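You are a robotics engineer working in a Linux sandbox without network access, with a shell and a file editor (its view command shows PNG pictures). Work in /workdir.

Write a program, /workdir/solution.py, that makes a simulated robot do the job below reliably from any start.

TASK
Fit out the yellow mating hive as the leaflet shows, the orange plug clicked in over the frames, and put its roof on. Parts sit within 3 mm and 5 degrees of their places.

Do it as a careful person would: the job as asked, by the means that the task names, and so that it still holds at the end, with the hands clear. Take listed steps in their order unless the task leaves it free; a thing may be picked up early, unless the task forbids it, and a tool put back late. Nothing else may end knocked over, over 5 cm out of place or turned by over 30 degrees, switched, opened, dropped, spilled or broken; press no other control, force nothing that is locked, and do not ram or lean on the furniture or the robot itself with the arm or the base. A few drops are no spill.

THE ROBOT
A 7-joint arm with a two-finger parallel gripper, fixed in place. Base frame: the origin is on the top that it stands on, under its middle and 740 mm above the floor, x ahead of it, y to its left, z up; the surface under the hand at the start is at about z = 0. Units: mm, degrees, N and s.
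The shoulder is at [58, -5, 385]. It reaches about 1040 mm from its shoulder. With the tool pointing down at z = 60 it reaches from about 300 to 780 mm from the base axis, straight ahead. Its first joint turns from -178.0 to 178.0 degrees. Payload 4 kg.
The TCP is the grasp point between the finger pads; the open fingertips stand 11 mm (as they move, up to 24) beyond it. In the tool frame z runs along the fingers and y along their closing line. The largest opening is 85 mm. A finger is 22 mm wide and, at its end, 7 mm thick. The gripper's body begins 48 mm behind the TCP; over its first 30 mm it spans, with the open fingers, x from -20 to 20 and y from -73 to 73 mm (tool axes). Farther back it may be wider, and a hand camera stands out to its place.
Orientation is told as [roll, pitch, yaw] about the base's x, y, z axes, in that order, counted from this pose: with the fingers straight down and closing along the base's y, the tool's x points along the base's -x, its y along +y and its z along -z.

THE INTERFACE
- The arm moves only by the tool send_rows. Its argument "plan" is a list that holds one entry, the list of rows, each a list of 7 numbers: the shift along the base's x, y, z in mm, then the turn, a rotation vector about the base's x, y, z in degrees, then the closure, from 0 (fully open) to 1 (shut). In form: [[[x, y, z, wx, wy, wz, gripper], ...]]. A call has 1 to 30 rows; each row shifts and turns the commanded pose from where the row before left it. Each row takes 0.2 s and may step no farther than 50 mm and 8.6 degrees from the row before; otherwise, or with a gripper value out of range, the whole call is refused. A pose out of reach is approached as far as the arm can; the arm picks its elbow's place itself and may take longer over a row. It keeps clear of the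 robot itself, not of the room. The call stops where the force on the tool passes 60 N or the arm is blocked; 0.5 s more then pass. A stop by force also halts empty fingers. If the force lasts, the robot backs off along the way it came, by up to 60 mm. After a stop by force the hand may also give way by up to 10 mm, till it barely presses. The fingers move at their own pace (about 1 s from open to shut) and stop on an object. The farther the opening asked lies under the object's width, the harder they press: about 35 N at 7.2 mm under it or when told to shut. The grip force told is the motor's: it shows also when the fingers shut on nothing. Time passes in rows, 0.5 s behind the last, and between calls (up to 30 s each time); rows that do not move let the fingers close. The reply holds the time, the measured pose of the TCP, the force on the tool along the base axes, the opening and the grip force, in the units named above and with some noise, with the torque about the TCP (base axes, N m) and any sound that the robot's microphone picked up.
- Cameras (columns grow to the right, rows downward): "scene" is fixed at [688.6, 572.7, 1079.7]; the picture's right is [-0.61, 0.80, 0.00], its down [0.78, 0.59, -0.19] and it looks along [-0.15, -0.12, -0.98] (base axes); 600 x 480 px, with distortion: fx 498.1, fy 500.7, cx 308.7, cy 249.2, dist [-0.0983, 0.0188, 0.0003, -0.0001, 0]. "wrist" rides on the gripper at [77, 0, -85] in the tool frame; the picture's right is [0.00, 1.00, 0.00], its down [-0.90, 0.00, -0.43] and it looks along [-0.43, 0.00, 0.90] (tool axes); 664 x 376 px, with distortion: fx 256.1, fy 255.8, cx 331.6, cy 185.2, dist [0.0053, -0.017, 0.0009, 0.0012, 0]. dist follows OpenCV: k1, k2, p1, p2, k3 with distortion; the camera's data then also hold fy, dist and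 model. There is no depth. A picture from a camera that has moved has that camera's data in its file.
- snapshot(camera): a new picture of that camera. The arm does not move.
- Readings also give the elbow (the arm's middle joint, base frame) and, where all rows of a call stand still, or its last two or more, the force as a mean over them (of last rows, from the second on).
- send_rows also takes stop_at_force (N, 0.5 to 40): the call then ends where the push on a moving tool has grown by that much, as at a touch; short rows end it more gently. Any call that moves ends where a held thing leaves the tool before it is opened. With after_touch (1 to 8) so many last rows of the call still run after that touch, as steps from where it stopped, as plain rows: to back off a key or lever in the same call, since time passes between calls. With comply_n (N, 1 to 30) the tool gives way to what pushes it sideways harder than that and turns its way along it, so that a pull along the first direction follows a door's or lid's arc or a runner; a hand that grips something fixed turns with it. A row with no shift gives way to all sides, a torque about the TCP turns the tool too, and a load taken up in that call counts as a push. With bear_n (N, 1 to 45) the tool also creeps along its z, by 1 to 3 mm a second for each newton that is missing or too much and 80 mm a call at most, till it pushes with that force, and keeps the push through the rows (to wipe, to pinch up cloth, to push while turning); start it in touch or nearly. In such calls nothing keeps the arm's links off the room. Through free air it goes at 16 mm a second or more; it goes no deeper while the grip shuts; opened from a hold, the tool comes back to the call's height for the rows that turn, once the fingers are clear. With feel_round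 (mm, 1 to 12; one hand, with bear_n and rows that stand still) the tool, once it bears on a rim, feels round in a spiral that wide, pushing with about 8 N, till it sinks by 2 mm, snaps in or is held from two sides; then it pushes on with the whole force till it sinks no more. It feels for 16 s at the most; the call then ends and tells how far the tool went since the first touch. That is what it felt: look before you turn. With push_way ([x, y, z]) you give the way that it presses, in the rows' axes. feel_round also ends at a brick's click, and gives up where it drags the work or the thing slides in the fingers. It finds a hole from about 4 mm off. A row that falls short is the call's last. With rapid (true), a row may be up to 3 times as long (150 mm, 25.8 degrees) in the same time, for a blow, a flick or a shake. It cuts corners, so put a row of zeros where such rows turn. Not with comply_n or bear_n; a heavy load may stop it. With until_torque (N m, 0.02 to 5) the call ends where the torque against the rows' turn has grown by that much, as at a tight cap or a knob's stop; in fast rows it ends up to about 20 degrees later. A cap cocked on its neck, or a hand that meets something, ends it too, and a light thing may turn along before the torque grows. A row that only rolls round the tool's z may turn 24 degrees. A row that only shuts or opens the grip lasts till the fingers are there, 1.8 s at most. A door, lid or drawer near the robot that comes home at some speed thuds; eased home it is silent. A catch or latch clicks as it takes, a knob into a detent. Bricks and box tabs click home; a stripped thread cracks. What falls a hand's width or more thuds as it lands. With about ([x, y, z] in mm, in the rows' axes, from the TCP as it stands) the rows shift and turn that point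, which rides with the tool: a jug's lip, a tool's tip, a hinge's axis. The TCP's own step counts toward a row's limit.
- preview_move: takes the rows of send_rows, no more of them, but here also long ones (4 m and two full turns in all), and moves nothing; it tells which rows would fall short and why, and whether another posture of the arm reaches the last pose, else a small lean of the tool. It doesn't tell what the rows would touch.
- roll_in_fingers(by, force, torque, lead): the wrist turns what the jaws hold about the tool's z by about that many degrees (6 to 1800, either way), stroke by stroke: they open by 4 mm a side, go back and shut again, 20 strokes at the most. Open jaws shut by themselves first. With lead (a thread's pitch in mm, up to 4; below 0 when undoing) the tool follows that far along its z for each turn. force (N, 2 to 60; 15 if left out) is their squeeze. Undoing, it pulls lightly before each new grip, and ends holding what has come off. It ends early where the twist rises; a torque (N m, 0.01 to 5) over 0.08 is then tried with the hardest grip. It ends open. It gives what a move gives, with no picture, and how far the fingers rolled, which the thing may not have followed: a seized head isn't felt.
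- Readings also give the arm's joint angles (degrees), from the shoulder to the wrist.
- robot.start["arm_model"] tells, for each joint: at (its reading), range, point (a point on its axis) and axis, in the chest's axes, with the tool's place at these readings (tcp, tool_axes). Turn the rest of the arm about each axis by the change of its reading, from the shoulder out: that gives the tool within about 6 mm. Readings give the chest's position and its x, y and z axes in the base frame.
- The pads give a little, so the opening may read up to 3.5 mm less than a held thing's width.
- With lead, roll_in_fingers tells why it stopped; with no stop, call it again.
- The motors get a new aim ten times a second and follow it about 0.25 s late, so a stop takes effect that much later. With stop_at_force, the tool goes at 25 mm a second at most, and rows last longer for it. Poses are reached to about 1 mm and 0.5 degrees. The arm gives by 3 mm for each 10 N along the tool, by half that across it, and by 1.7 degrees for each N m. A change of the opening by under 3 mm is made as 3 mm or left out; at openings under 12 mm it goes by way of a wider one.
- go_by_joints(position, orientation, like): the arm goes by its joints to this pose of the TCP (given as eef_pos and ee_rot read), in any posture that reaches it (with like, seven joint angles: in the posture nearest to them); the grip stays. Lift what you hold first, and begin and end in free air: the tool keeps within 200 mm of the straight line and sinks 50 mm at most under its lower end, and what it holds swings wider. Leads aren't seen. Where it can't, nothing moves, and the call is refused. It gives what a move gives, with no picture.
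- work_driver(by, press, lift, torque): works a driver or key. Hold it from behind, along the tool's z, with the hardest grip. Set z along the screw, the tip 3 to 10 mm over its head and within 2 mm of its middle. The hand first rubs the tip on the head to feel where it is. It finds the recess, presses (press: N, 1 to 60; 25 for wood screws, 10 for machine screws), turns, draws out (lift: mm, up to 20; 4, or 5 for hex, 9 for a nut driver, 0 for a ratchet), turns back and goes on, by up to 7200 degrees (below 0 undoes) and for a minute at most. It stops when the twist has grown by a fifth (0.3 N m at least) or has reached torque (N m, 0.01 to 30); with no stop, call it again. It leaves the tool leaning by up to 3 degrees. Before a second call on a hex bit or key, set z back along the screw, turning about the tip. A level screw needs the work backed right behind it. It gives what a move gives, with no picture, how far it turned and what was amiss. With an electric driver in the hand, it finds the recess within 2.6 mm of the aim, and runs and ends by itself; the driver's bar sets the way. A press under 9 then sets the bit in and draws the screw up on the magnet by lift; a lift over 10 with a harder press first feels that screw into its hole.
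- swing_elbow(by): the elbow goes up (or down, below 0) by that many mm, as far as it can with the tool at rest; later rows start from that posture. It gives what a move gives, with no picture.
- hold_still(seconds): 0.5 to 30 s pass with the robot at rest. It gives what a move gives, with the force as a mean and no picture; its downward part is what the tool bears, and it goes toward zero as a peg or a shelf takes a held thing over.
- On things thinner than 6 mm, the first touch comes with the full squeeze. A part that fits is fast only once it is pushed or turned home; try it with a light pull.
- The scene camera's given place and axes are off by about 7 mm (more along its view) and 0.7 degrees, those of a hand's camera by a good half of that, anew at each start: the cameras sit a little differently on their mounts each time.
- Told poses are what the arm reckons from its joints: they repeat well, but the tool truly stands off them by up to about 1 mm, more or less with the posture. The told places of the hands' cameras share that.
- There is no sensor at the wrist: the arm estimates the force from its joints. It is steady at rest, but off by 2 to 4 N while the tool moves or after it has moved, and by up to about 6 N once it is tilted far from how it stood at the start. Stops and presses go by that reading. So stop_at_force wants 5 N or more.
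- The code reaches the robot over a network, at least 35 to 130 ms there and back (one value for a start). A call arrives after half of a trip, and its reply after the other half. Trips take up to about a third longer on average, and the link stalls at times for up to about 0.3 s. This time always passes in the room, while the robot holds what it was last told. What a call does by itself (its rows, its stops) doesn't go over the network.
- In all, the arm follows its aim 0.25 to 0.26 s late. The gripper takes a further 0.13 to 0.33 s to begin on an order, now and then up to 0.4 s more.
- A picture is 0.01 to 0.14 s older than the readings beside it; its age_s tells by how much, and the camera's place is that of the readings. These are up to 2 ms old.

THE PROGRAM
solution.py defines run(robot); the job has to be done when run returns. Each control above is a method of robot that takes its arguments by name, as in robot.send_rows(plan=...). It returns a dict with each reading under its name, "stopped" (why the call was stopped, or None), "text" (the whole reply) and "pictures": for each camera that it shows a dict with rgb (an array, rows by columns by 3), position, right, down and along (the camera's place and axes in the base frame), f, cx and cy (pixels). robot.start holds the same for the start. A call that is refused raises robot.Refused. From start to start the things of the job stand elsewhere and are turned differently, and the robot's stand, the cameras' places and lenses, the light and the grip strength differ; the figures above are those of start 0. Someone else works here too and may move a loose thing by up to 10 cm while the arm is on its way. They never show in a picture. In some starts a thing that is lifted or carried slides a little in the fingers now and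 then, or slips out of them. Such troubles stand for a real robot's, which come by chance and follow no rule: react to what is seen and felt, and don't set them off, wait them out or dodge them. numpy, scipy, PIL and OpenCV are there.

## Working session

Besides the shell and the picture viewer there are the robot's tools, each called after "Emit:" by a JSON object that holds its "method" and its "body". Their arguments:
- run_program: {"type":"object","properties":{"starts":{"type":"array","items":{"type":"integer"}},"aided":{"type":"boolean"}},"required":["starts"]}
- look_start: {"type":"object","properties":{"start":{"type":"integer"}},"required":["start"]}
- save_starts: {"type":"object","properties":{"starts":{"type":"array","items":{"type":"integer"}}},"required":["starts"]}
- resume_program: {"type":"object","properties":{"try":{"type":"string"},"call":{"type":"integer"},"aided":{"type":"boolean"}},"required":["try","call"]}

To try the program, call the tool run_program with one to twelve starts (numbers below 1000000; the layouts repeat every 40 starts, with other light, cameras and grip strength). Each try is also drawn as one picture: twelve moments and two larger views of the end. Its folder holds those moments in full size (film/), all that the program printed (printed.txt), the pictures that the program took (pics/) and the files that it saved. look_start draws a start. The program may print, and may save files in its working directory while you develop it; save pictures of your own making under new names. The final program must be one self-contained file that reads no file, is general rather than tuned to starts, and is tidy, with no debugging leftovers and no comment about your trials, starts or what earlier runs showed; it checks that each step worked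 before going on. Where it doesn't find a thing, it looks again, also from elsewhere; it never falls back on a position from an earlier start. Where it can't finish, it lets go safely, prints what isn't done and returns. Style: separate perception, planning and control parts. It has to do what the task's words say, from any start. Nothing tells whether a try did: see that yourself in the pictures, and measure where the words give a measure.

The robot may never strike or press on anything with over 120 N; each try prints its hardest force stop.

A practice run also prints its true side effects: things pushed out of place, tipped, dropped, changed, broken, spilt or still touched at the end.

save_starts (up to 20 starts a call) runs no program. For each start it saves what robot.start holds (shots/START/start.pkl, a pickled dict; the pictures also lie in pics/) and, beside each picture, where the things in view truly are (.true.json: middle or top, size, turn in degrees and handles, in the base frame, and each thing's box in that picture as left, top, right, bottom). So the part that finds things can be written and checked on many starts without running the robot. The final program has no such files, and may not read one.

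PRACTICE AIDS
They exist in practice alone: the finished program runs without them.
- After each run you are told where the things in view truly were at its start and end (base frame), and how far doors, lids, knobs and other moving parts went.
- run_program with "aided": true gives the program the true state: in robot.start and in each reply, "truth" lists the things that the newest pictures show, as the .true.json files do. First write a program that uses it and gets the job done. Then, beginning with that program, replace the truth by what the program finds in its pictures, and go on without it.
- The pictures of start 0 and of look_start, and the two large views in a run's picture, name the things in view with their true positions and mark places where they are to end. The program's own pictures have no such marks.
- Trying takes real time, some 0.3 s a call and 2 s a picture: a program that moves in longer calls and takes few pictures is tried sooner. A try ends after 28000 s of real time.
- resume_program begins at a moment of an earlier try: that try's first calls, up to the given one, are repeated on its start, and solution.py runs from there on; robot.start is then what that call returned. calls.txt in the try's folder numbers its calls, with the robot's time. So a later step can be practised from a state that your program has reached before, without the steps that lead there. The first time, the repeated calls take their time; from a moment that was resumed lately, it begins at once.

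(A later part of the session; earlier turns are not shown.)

View /workdir/view/m0.png

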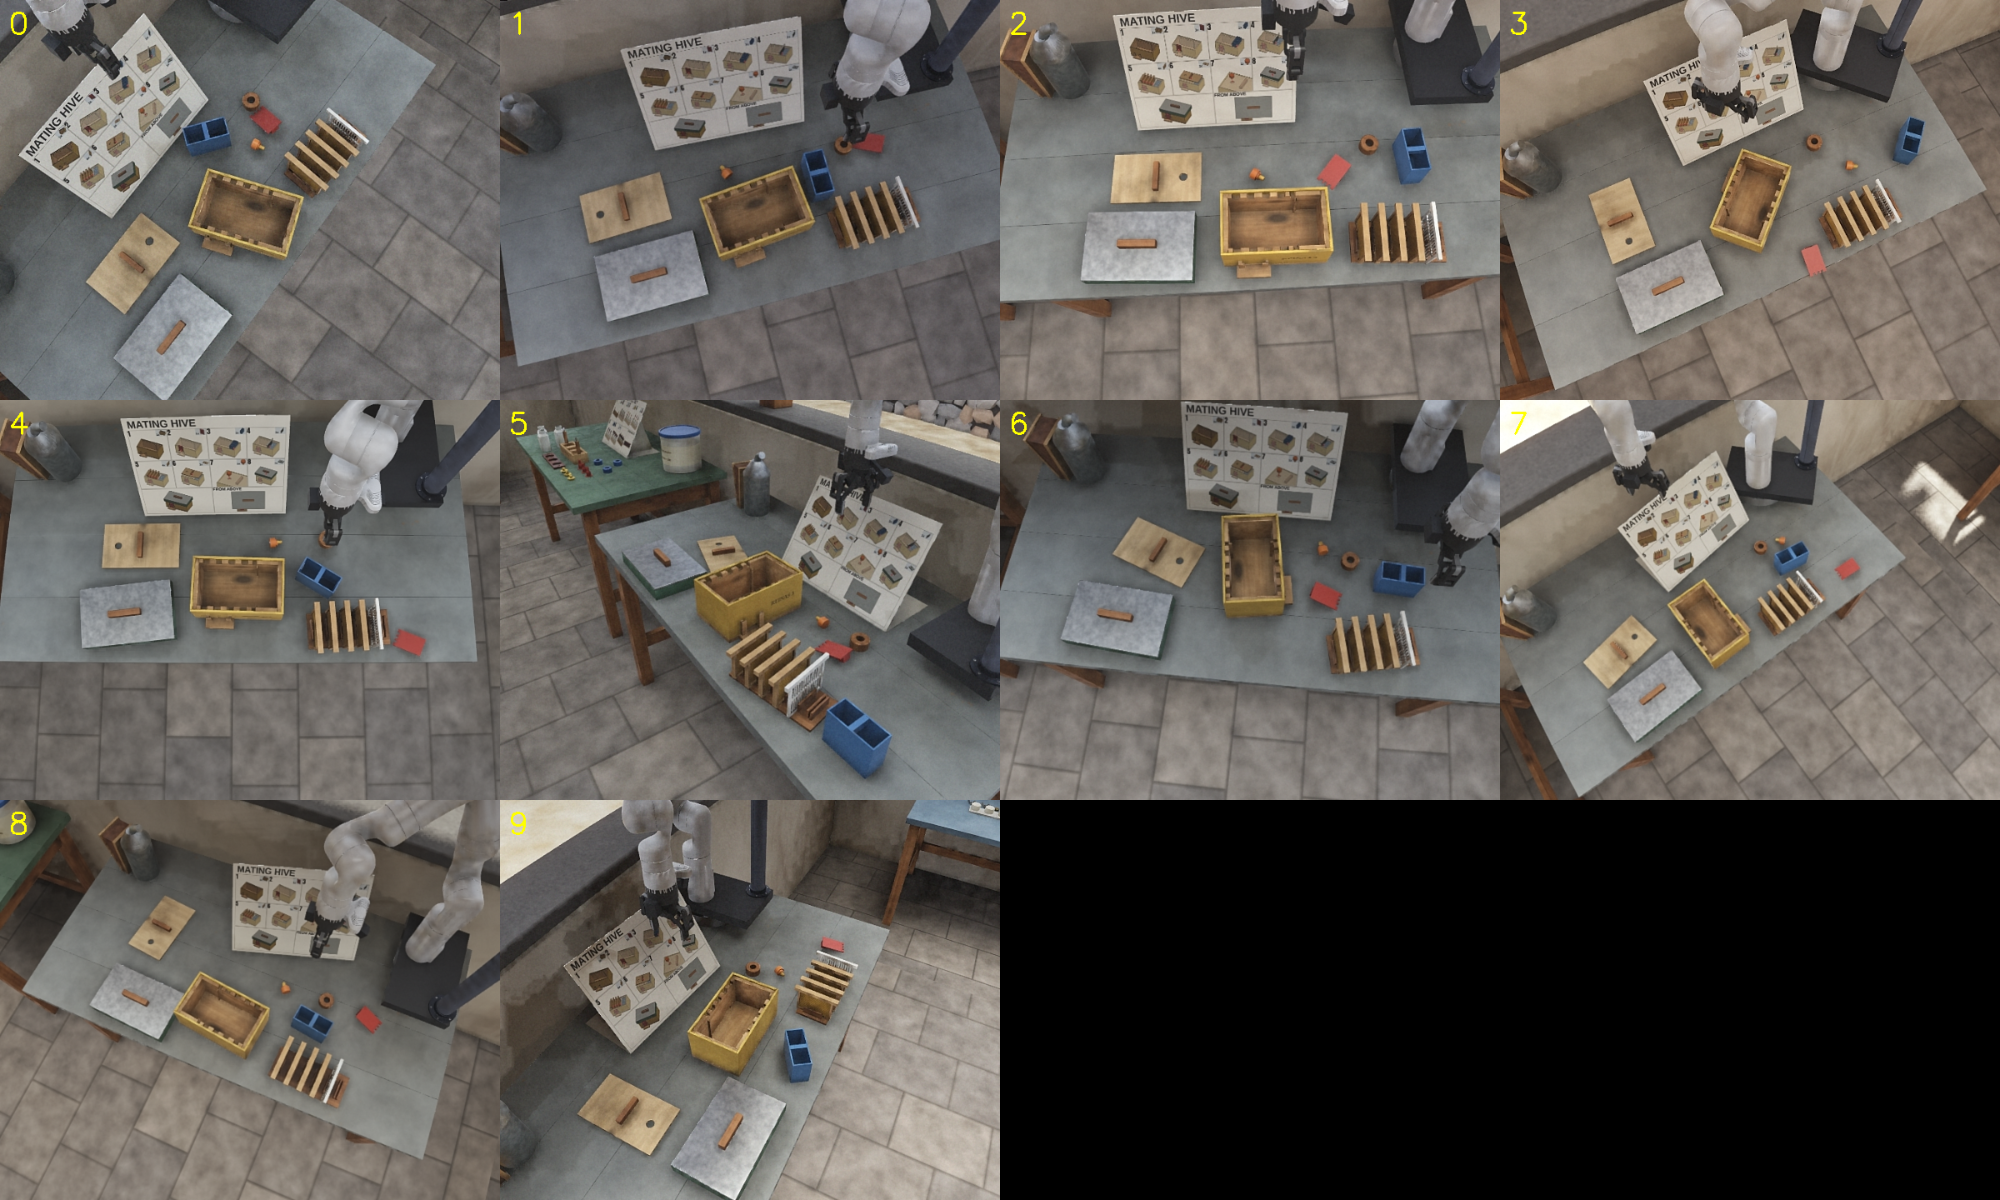

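View /workdir/view/m1.png

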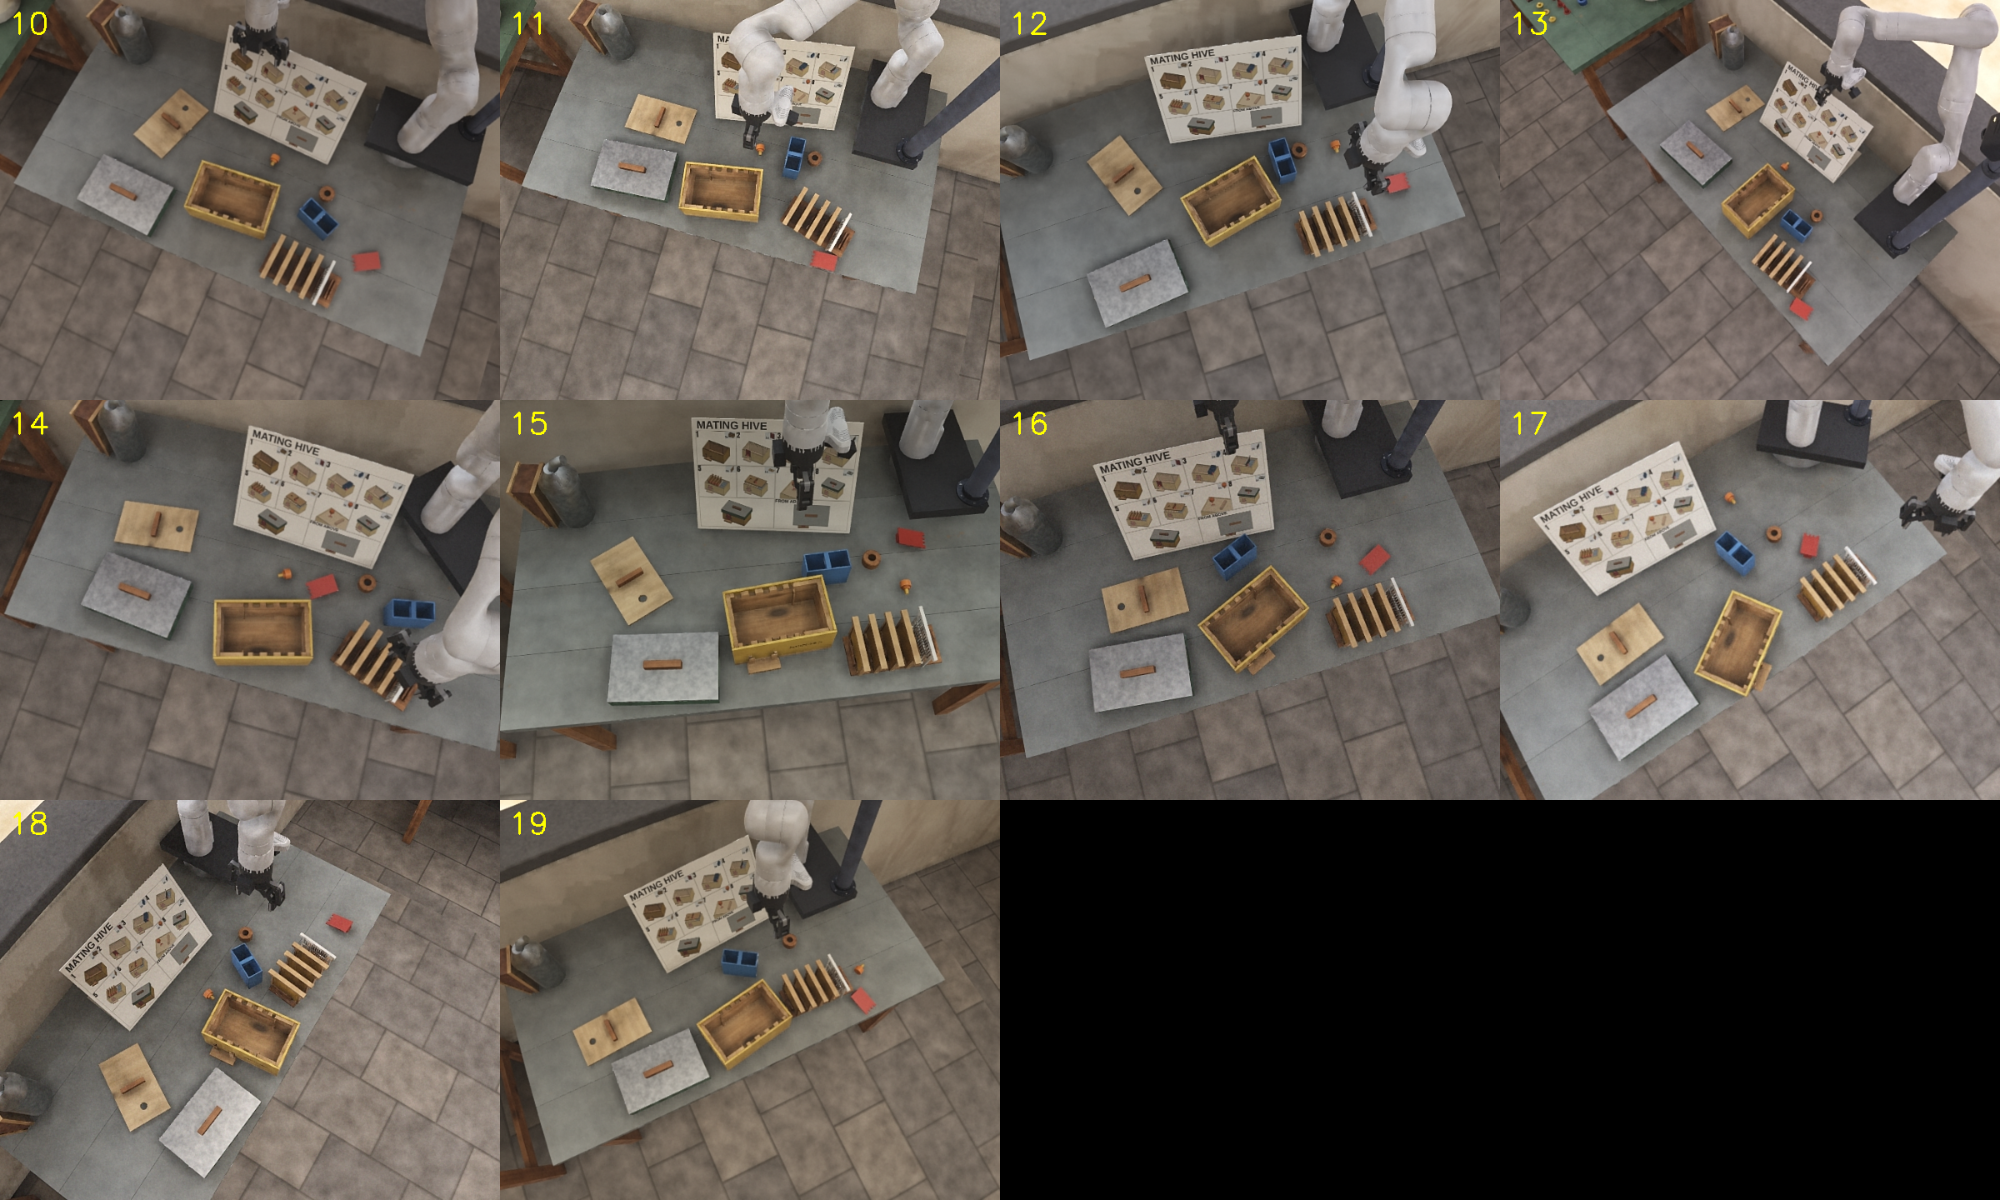

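View /workdir/view/m3.png

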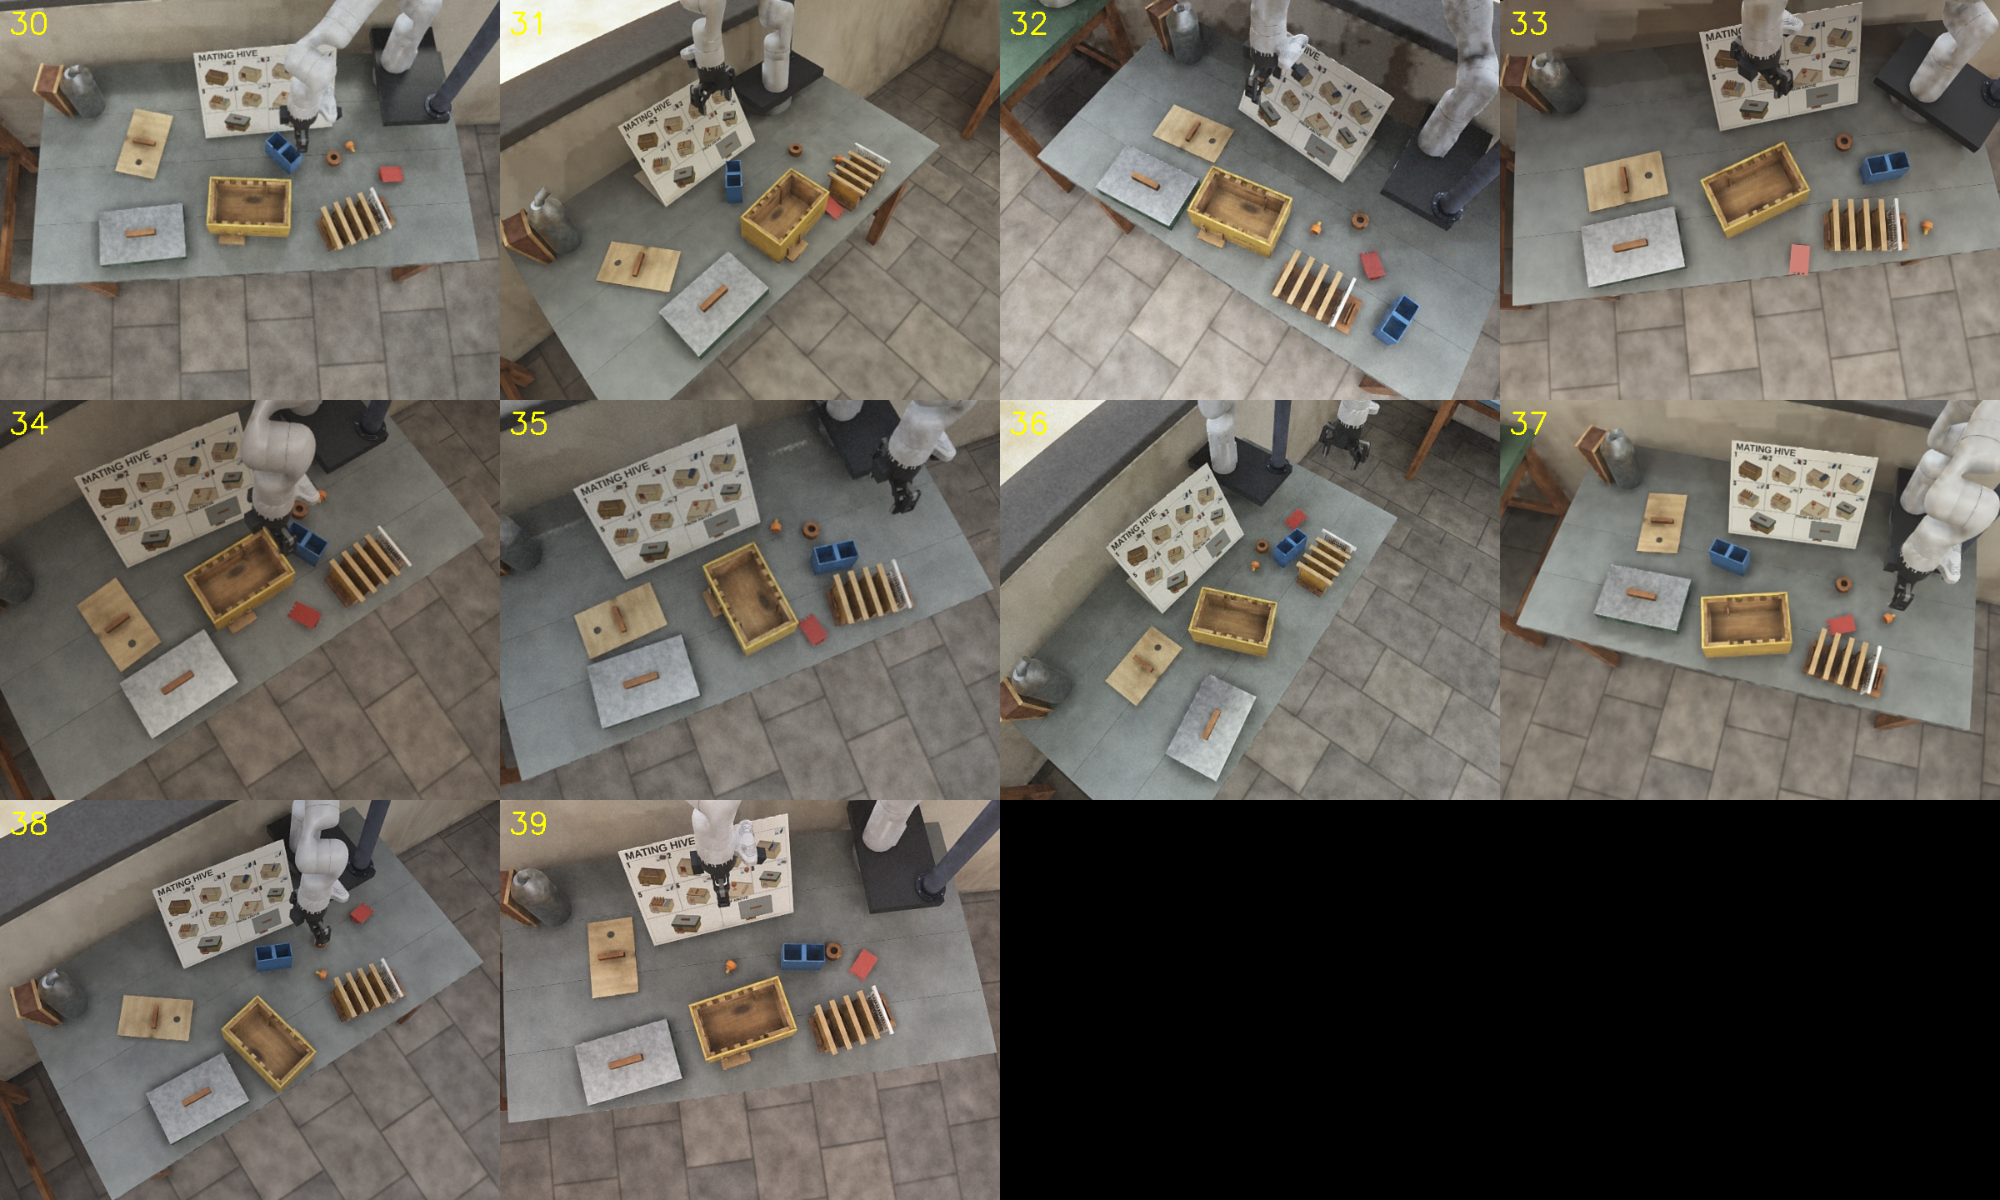

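```bash
mkdir -p /workdir/dev; cd /workdir; cat > dev/xlib.py <<'EOF'
import numpy as np, pickle, cv2
from scipy.spatial.transform import Rotation as Rot
D0 = np.diag([-1.,1.,-1.])
def Rz(a): return Rot.from_euler('z',a,degrees=True).as_matrix()
def Ry(a): return Rot.from_euler('y',a,degrees=True).as_matrix()
def Rx(a): return Rot.from_euler('x',a,degrees=True).as_matrix()
def tool_R(rpy): return Rot.from_euler('xyz',rpy,degrees=True).as_matrix()@D0
def rpy_of(R): return Rot.from_matrix(R@D0).as_euler('xyz',degrees=True)
CAM_P=np.array([77.,0,-85]); CAM_TILT=25.5
class X:
    def __init__(s,robot):
        s.r=robot; s.last=robot.start; s.g=0.; s.n=0; s.log=[]
        s.sync()
    def sync(s):
        s.p=np.array(s.last['eef_pos'],float); s.R=tool_R(s.last['ee_rot'])
    def rows(s,rows,**k):
        s.last=s.r.send_rows(plan=[[[float(v) for v in r] for r in rows]],**k)
        return s.last
    def go(s,p=None,R=None,g=None,step=40,astep=8,tail=1,**k):
        p=s.p if p is None else np.array(p,float); R=s.R if R is None else R
        if g is not None: s.g=g
        d=p-s.p; w=Rot.from_matrix(R@s.R.T).as_rotvec(degrees=True)
        n=max(1,int(np.ceil(max(np.linalg.norm(d)/step,np.linalg.norm(w)/astep))))
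        rows=[list(d/n)+list(w/n)+[s.g]]*n+[[0]*6+[s.g]]*tail
        for i in range(0,len(rows),30):
            r=s.rows(rows[i:i+30],**k)
            if r['stopped']: print('STOP',r['stopped']); s.sync(); return r
        s.p,s.R=p,R
        e=np.array(r['eef_pos'])-p
        if np.linalg.norm(e)>3: print('off',e.round(1),r['text']); s.sync()
        return r
    def grip(s,g):
        s.g=g; return s.rows([[0]*6+[g]])
    def look(s,target,dist,az,el,**k):
        # camera looks along azimuth az, elevation el (90 = straight down); camera on the near side of the hand
        R=Rz(az)@Ry(-(90-el-CAM_TILT))@D0
        al=R@np.array([-np.sin(np.radians(CAM_TILT)),0,np.cos(np.radians(CAM_TILT))])
        c=np.array(target,float)-dist*al
        return s.go(c-R@CAM_P,R,**k)
    def snap(s,name,cam='wrist'):
        r=s.r.snapshot(camera=cam); pic=r['pictures'][cam]
        cv2.imwrite(f'x_{name}.png',pic['rgb'][:,:,::-1])
        pickle.dump({k:v for k,v in r.items()},open(f'x_{name}.pkl','wb'))
        print(name,s.last['eef_pos'],s.last['ee_rot'],s.last.get('joint angles'),s.last['time'])
        return r
EOF
cat > dev/e1.py <<'EOF'
def run(robot):
    x=X(robot)
    print(robot.start.keys())
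    r=x.go([450,400,400],Rz(-90)@D0); print(r['text']); print(r.keys(), r['pictures'].keys())
    c=np.array([517,91+25,133.]); u=Rz(-3)@np.array([-1,0,0.]); v=Rz(-3)@np.array([0,-.45,.89])
    x.look(c,330,-93,35); x.snap('leaf')
    for j,b in enumerate([65,-15]):
        for i,a in enumerate([-150,-50,50,150]):
            x.look(c+a*u+b*v+np.array([0,0,0]),175,-93,42); x.snap(f'leaf{j}{i}')
    x.go(x.p+[0,0,150])
    r=x.go([450,400,400],Rz(-90)@D0)
EOF
cat dev/xlib.py dev/e1.py > solution.py
```

```text
(no output)
```

Emit:
{"method": "run_program", "body": {"starts": [1], "aided": true}}

```text
start 1: the program ran to its end; ended at 24 s after 21 calls; force stops 0; side effects: none; picture: runs/004_start1/film.png
truly, at the start (base frame, mm): yellow mating hive middle [507.0, 445.0, 57.0], turned -174.0 degrees; little comb frame middle [302.0, 510.0, 51.0], turned -176.0 degrees; little comb frame middle [262.0, 508.0, 51.0], turned -176.0 degrees; little comb frame middle [222.0, 505.0, 51.0], turned -176.0 degrees; little comb frame middle [182.0, 502.0, 51.0], turned -176.0 degrees; white queen excluder middle [144.0, 500.0, 55.0], turned -176.0 degrees; red entrance gate middle [157.0, 303.0, 3.0], turned -120.0 degrees; blue bee feeder middle [332.0, 370.0, 45.0], turned -1.0 degrees; plywood crown board middle [843.0, 312.0, 12.0], turned -178.0 degrees; tin hive roof middle [805.0, 510.0, 31.0], turned -179.0 degrees; orange cell plug middle [560.0, 286.0, 14.0], turned 115.0 degrees; wooden plug rest middle [230.0, 295.0, 12.0], turned 180.0 degrees; slotted frame holder middle [206.0, 504.0, 15.0], turned -176.0 degrees; hive leaflet middle [517.0, 91.0, 133.0], turned 177.0 degrees
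truly, at the end (base frame, mm): yellow mating hive middle [507.0, 445.0, 57.0], turned -174.0 degrees; little comb frame middle [302.0, 510.0, 51.0], turned -176.0 degrees; little comb frame middle [262.0, 508.0, 51.0], turned -176.0 degrees; little comb frame middle [222.0, 505.0, 51.0], turned -176.0 degrees; little comb frame middle [182.0, 502.0, 51.0], turned -176.0 degrees; white queen excluder middle [144.0, 500.0, 55.0], turned -176.0 degrees; red entrance gate middle [157.0, 303.0, 3.0], turned -120.0 degrees; blue bee feeder middle [332.0, 370.0, 45.0], turned -1.0 degrees; plywood crown board middle [843.0, 312.0, 12.0], turned -178.0 degrees; tin hive roof middle [805.0, 510.0, 31.0], turned -179.0 degrees; orange cell plug middle [560.0, 286.0, 14.0], turned 115.0 degrees; hive leaflet middle [517.0, 91.0, 133.0], turned 177.0 degrees
dict_keys(['stopped', 'text', 'time', 'eef_pos', 'ee_rot', 'force', 'wrist_torque', 'gripper_width', 'gripper_force', 'joint angles', 'elbow', 'chest position', 'chest axes', 'truth', 'pictures', 'arm_model'])
time: 3.2
eef_pos: [449.5, 400.3, 400.1]
ee_rot: [-0.2, -0.3, -90.1]
force: [1.1, -1.4, -2.9]
wrist_torque: [0.21, 0.2, -0.27]
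gripper_width: 85.2
gripper_force: 0.0
joint angles: [52.7, 35.9, 14.9, 57.6, -8.6, 87.7, 49.7]
elbow: [215.0, 194.0, 725.0]
joints allow a turn about the tool's z of: [250.0, -140.0]
chest position: [0.0, -0.0, 384.8]
chest axes: [[1.0, 0.0, 0.0], [0.0, 1.0, 0.0], [0.0, 0.0, 1.0]]
dict_keys(['stopped', 'text', 'time', 'eef_pos', 'ee_rot', 'force', 'wrist_torque', 'gripper_width', 'gripper_force', 'joint angles', 'elbow', "joints allow a turn about the tool's z of", 'chest position', 'chest axes', 'truth', 'pictures']) dict_keys([])
leaf [525.0, 277.2, 285.6] [0.1, -29.7, -93.2] [51.0, 53.8, 22.9, 52.9, 5.0, 94.2, 52.3] 5.0
leaf00 [665.8, 104.9, 258.2] [-0.1, -22.8, -93.1] [27.9, 56.4, 21.9, 49.2, 3.6, 83.6, 72.0] 7.4
leaf01 [565.1, 109.9, 258.8] [0.0, -22.8, -93.1] [35.8, 43.5, 21.8, 76.6, 6.7, 70.8, 65.7] 8.9
leaf02 [465.4, 115.1, 258.6] [0.1, -22.8, -93.1] [45.0, 33.8, 23.7, 96.3, 8.2, 63.0, 58.7] 10.5
leaf03 [365.7, 120.8, 258.5] [0.1, -22.8, -93.1] [54.1, 25.1, 22.5, 111.7, 10.6, 58.8, 47.9] 12.1
leaf10 [667.9, 139.9, 187.0] [-0.1, -22.8, -93.2] [30.0, 62.8, 20.6, 48.4, 2.8, 79.3, 67.3] 14.8
leaf11 [567.4, 145.2, 187.3] [0.0, -22.8, -93.1] [37.9, 50.9, 20.4, 76.1, 5.1, 65.3, 61.1] 16.4
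leaf12 [467.7, 150.6, 188.0] [0.1, -22.8, -93.1] [47.0, 42.4, 22.3, 95.8, 5.4, 56.3, 54.8] 17.9
leaf13 [367.7, 155.4, 187.4] [0.1, -22.8, -93.2] [56.8, 35.7, 22.5, 111.4, 5.9, 50.0, 46.0] 19.7
```

```bash
cd /workdir; ls runs/004_start1 runs/004_start1/pics; cat runs/004_start1/calls.txt | head -8; cat > dev/mont.py <<'EOF'
import sys,cv2,numpy as np
# usage: out cols scale files...
out,cols,sc=sys.argv[1],int(sys.argv[2]),float(sys.argv[3])
ims=[]
for f in sys.argv[4:]:
    im=cv2.imread(f); im=cv2.resize(im,None,fx=sc,fy=sc,interpolation=cv2.INTER_CUBIC if sc>1 else cv2.INTER_AREA)
    cv2.putText(im,f.split('/')[-1][:-4],(4,14),0,.5,(0,255,255),1); ims.append(im)
h=max(i.shape[0] for i in ims); w=max(i.shape[1] for i in ims)
ims=[np.pad(i,((0,h-i.shape[0]),(0,w-i.shape[1]),(0,0))) for i in ims]
while len(ims)%cols: ims.append(np.zeros_like(ims[0]))
cv2.imwrite(out,np.vstack([np.hstack(ims[i:i+cols]) for i in range(0,len(ims),cols)]))
EOF
python3 - <<'EOF'
import cv2,numpy as np
ims=[]
for j in range(2):
    ims.append(np.hstack([cv2.resize(cv2.imread(f'/workdir/runs/004_start1/x_leaf{j}{i}.png')[60:320,220:440],None,fx=2.2,fy=2.2,interpolation=cv2.INTER_CUBIC) for i in range(4)]))
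cv2.imwrite('/workdir/view/a.png',np.vstack(ims))
cv2.imwrite('/workdir/view/b.png',cv2.resize(cv2.imread(f'/workdir/runs/004_start1/x_leaf.png'),None,fx=2,fy=2,interpolation=cv2.INTER_CUBIC))
EOF
```

```text
runs/004_start1:
calls.txt
film
film.png
pics
printed.txt
solution.py
x_leaf.pkl
x_leaf.png
x_leaf00.pkl
x_leaf00.png
x_leaf01.pkl
x_leaf01.png
x_leaf02.pkl
x_leaf02.png
x_leaf03.pkl
x_leaf03.png
x_leaf10.pkl
x_leaf10.png
x_leaf11.pkl
x_leaf11.png
x_leaf12.pkl
x_leaf12.png
x_leaf13.pkl
x_leaf13.png

runs/004_start1/pics:
000_scene.json
000_scene.png
000_wrist.json
000_wrist.png
004_wrist.json
004_wrist.png
006_wrist.json
006_wrist.png
008_wrist.json
008_wrist.png
011_wrist.json
011_wrist.png
013_wrist.json
013_wrist.png
015_wrist.json
015_wrist.png
018_wrist.json
018_wrist.png
020_wrist.json
020_wrist.png
022_wrist.json
022_wrist.png
1 3.2 s send_rows
2 5.0 s send_rows
3 5.2 s snapshot
4 7.4 s send_rows
5 7.5 s snapshot
6 8.9 s send_rows
7 9.1 s snapshot
8 10.5 s send_rows
```

View /workdir/view/a.png

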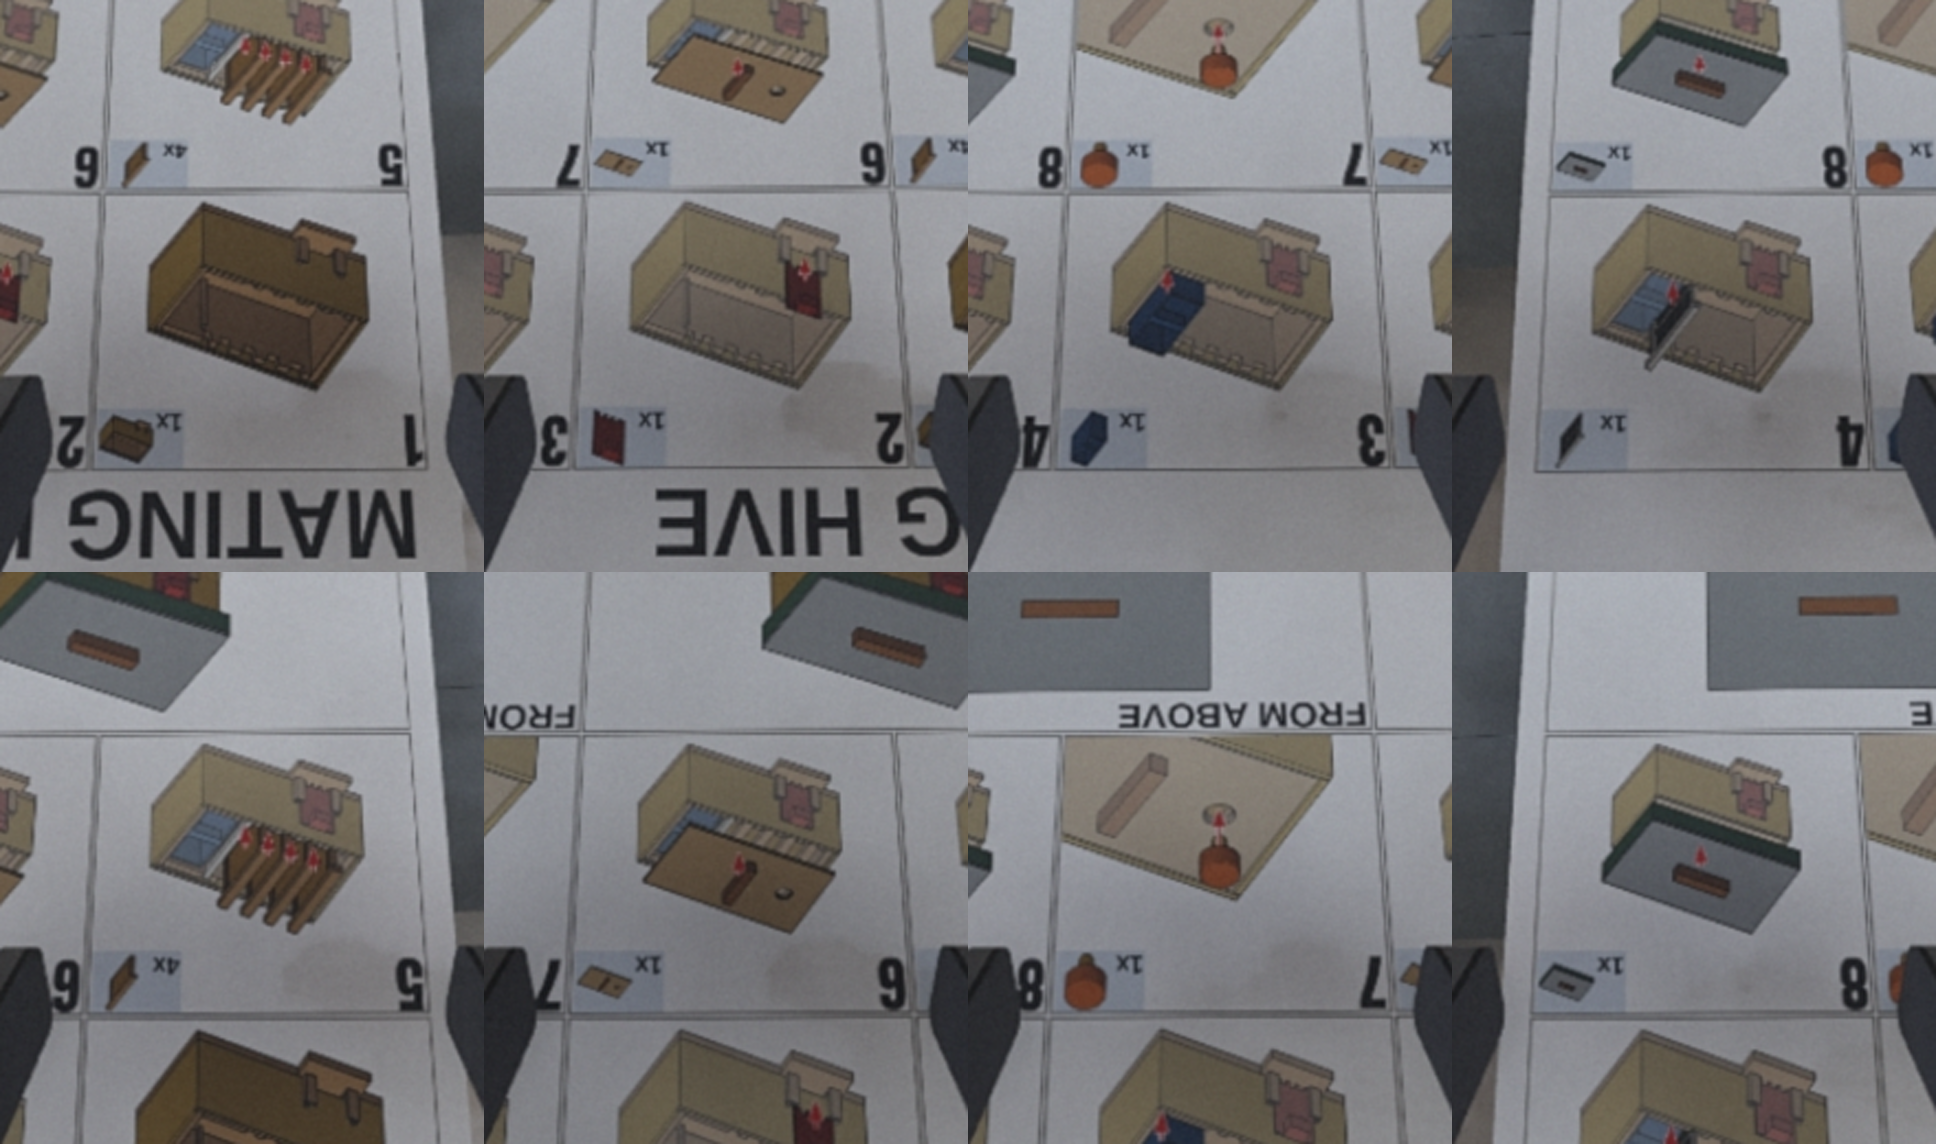

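View /workdir/view/b.png

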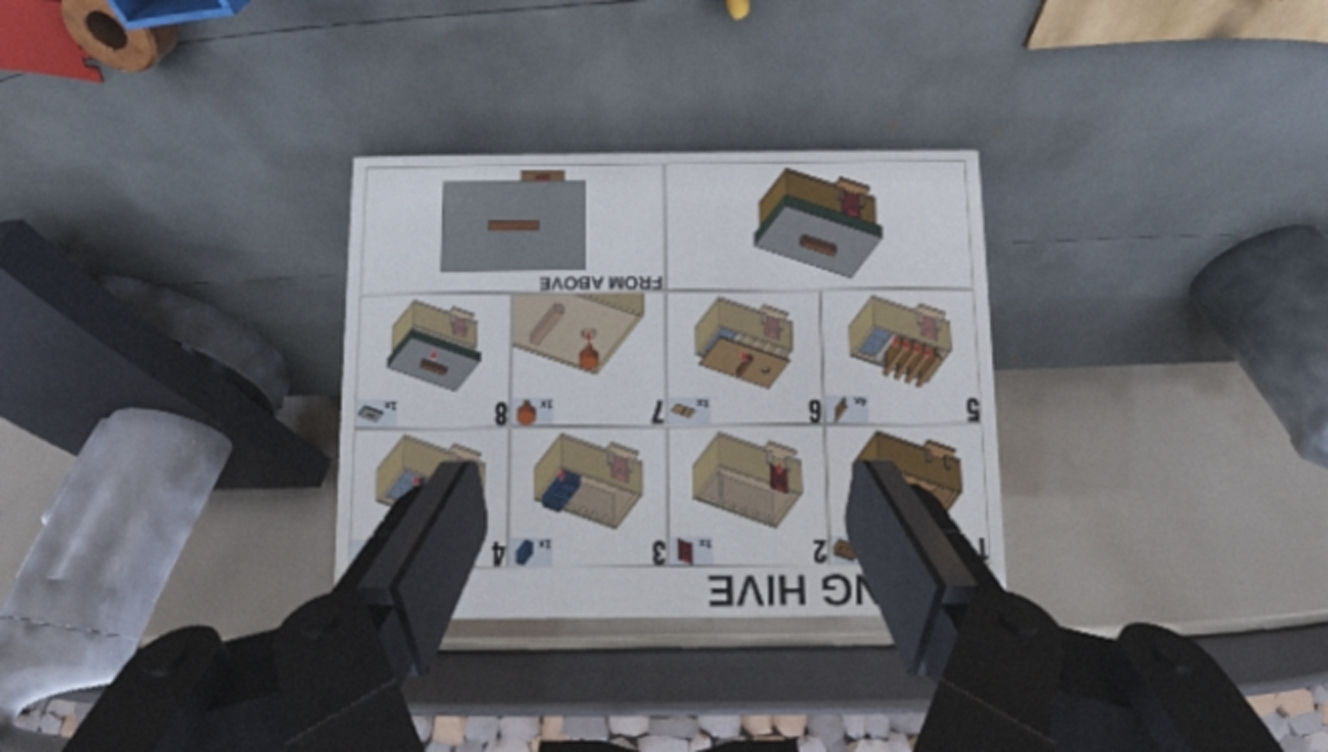

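```bash
cd /workdir; python3 - <<'EOF'
import cv2,numpy as np
ims=[]
for n in ['01','02','03','10','11','12']:
    im=cv2.imread(f'/workdir/runs/004_start1/x_leaf{n}.png')[130:275,255:410][::-1,::-1]
    im=np.clip(im.astype(float)*1.45,0,255).astype(np.uint8)
    ims.append(cv2.resize(im,None,fx=4,fy=4,interpolation=cv2.INTER_CUBIC))
cv2.imwrite('/workdir/view/a.png',np.vstack([np.hstack(ims[:3]),np.hstack(ims[3:])]))
EOF
cat > dev/e2.py <<'EOF'
def run(robot):
    x=X(robot)
    def L(n,t,d,az,el):
        x.go([x.p[0],x.p[1],max(x.p[2],230)],tail=0)
        R=Rz(az)@Ry(-(90-el-CAM_TILT))@D0
        al=R@np.array([-np.sin(np.radians(CAM_TILT)),0,np.cos(np.radians(CAM_TILT))])
        p=np.array(t,float)-d*al-R@CAM_P
        x.go([p[0],p[1],max(p[2],230)],R,tail=0)
        x.go(p,R,tail=2); x.snap(n)
    g=[157,303,8]
    L('gate0',g,170,60,64.5); L('gate1',g,170,150,64.5); L('gate2',g,170,-30,64.5); L('gate3',g,170,60,90)
    L('rest0',[230,295,12],170,0,64.5); L('rest1',[230,295,12],160,0,90)
    h=[206,504,50]
    L('hold0',h,260,94,90); L('hold1',h,230,94,64.5); L('hold2',[125,500,30],230,4,64.5);L('hold3',[110,500,20],220,4,90); L('hold4',h,240,94,45)
    f=[332,370,60]
    L('feed0',f,200,0,64.5); L('feed1',f,200,90,64.5); L('feed2',f,200,90,90)
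    hv=[507,445,100]
    L('hive0',hv,240,96,90); L('hive1',hv,220,96,64.5); L('hive2',hv,220,6,64.5); L('hive3',hv,240,-84,90); L('hive4',[550,530,50],220,-84,64.5); L('hive5',[550,530,50],220,-84,85)
    p=[560,286,14]
    L('plug0',p,160,25,64.5); L('plug1',p,160,-65,64.5); L('plug2',p,170,25,90)
    b=[843,312,10]
    L('board0',b,240,2,64.5); L('board1',b,260,2,80)
    b=[805,510,40]
    L('roof0',b,280,30,64.5); L('roof1',b,280,30,50)
EOF
cat dev/xlib.py dev/e2.py > solution.py
```

```text
(no output)
```

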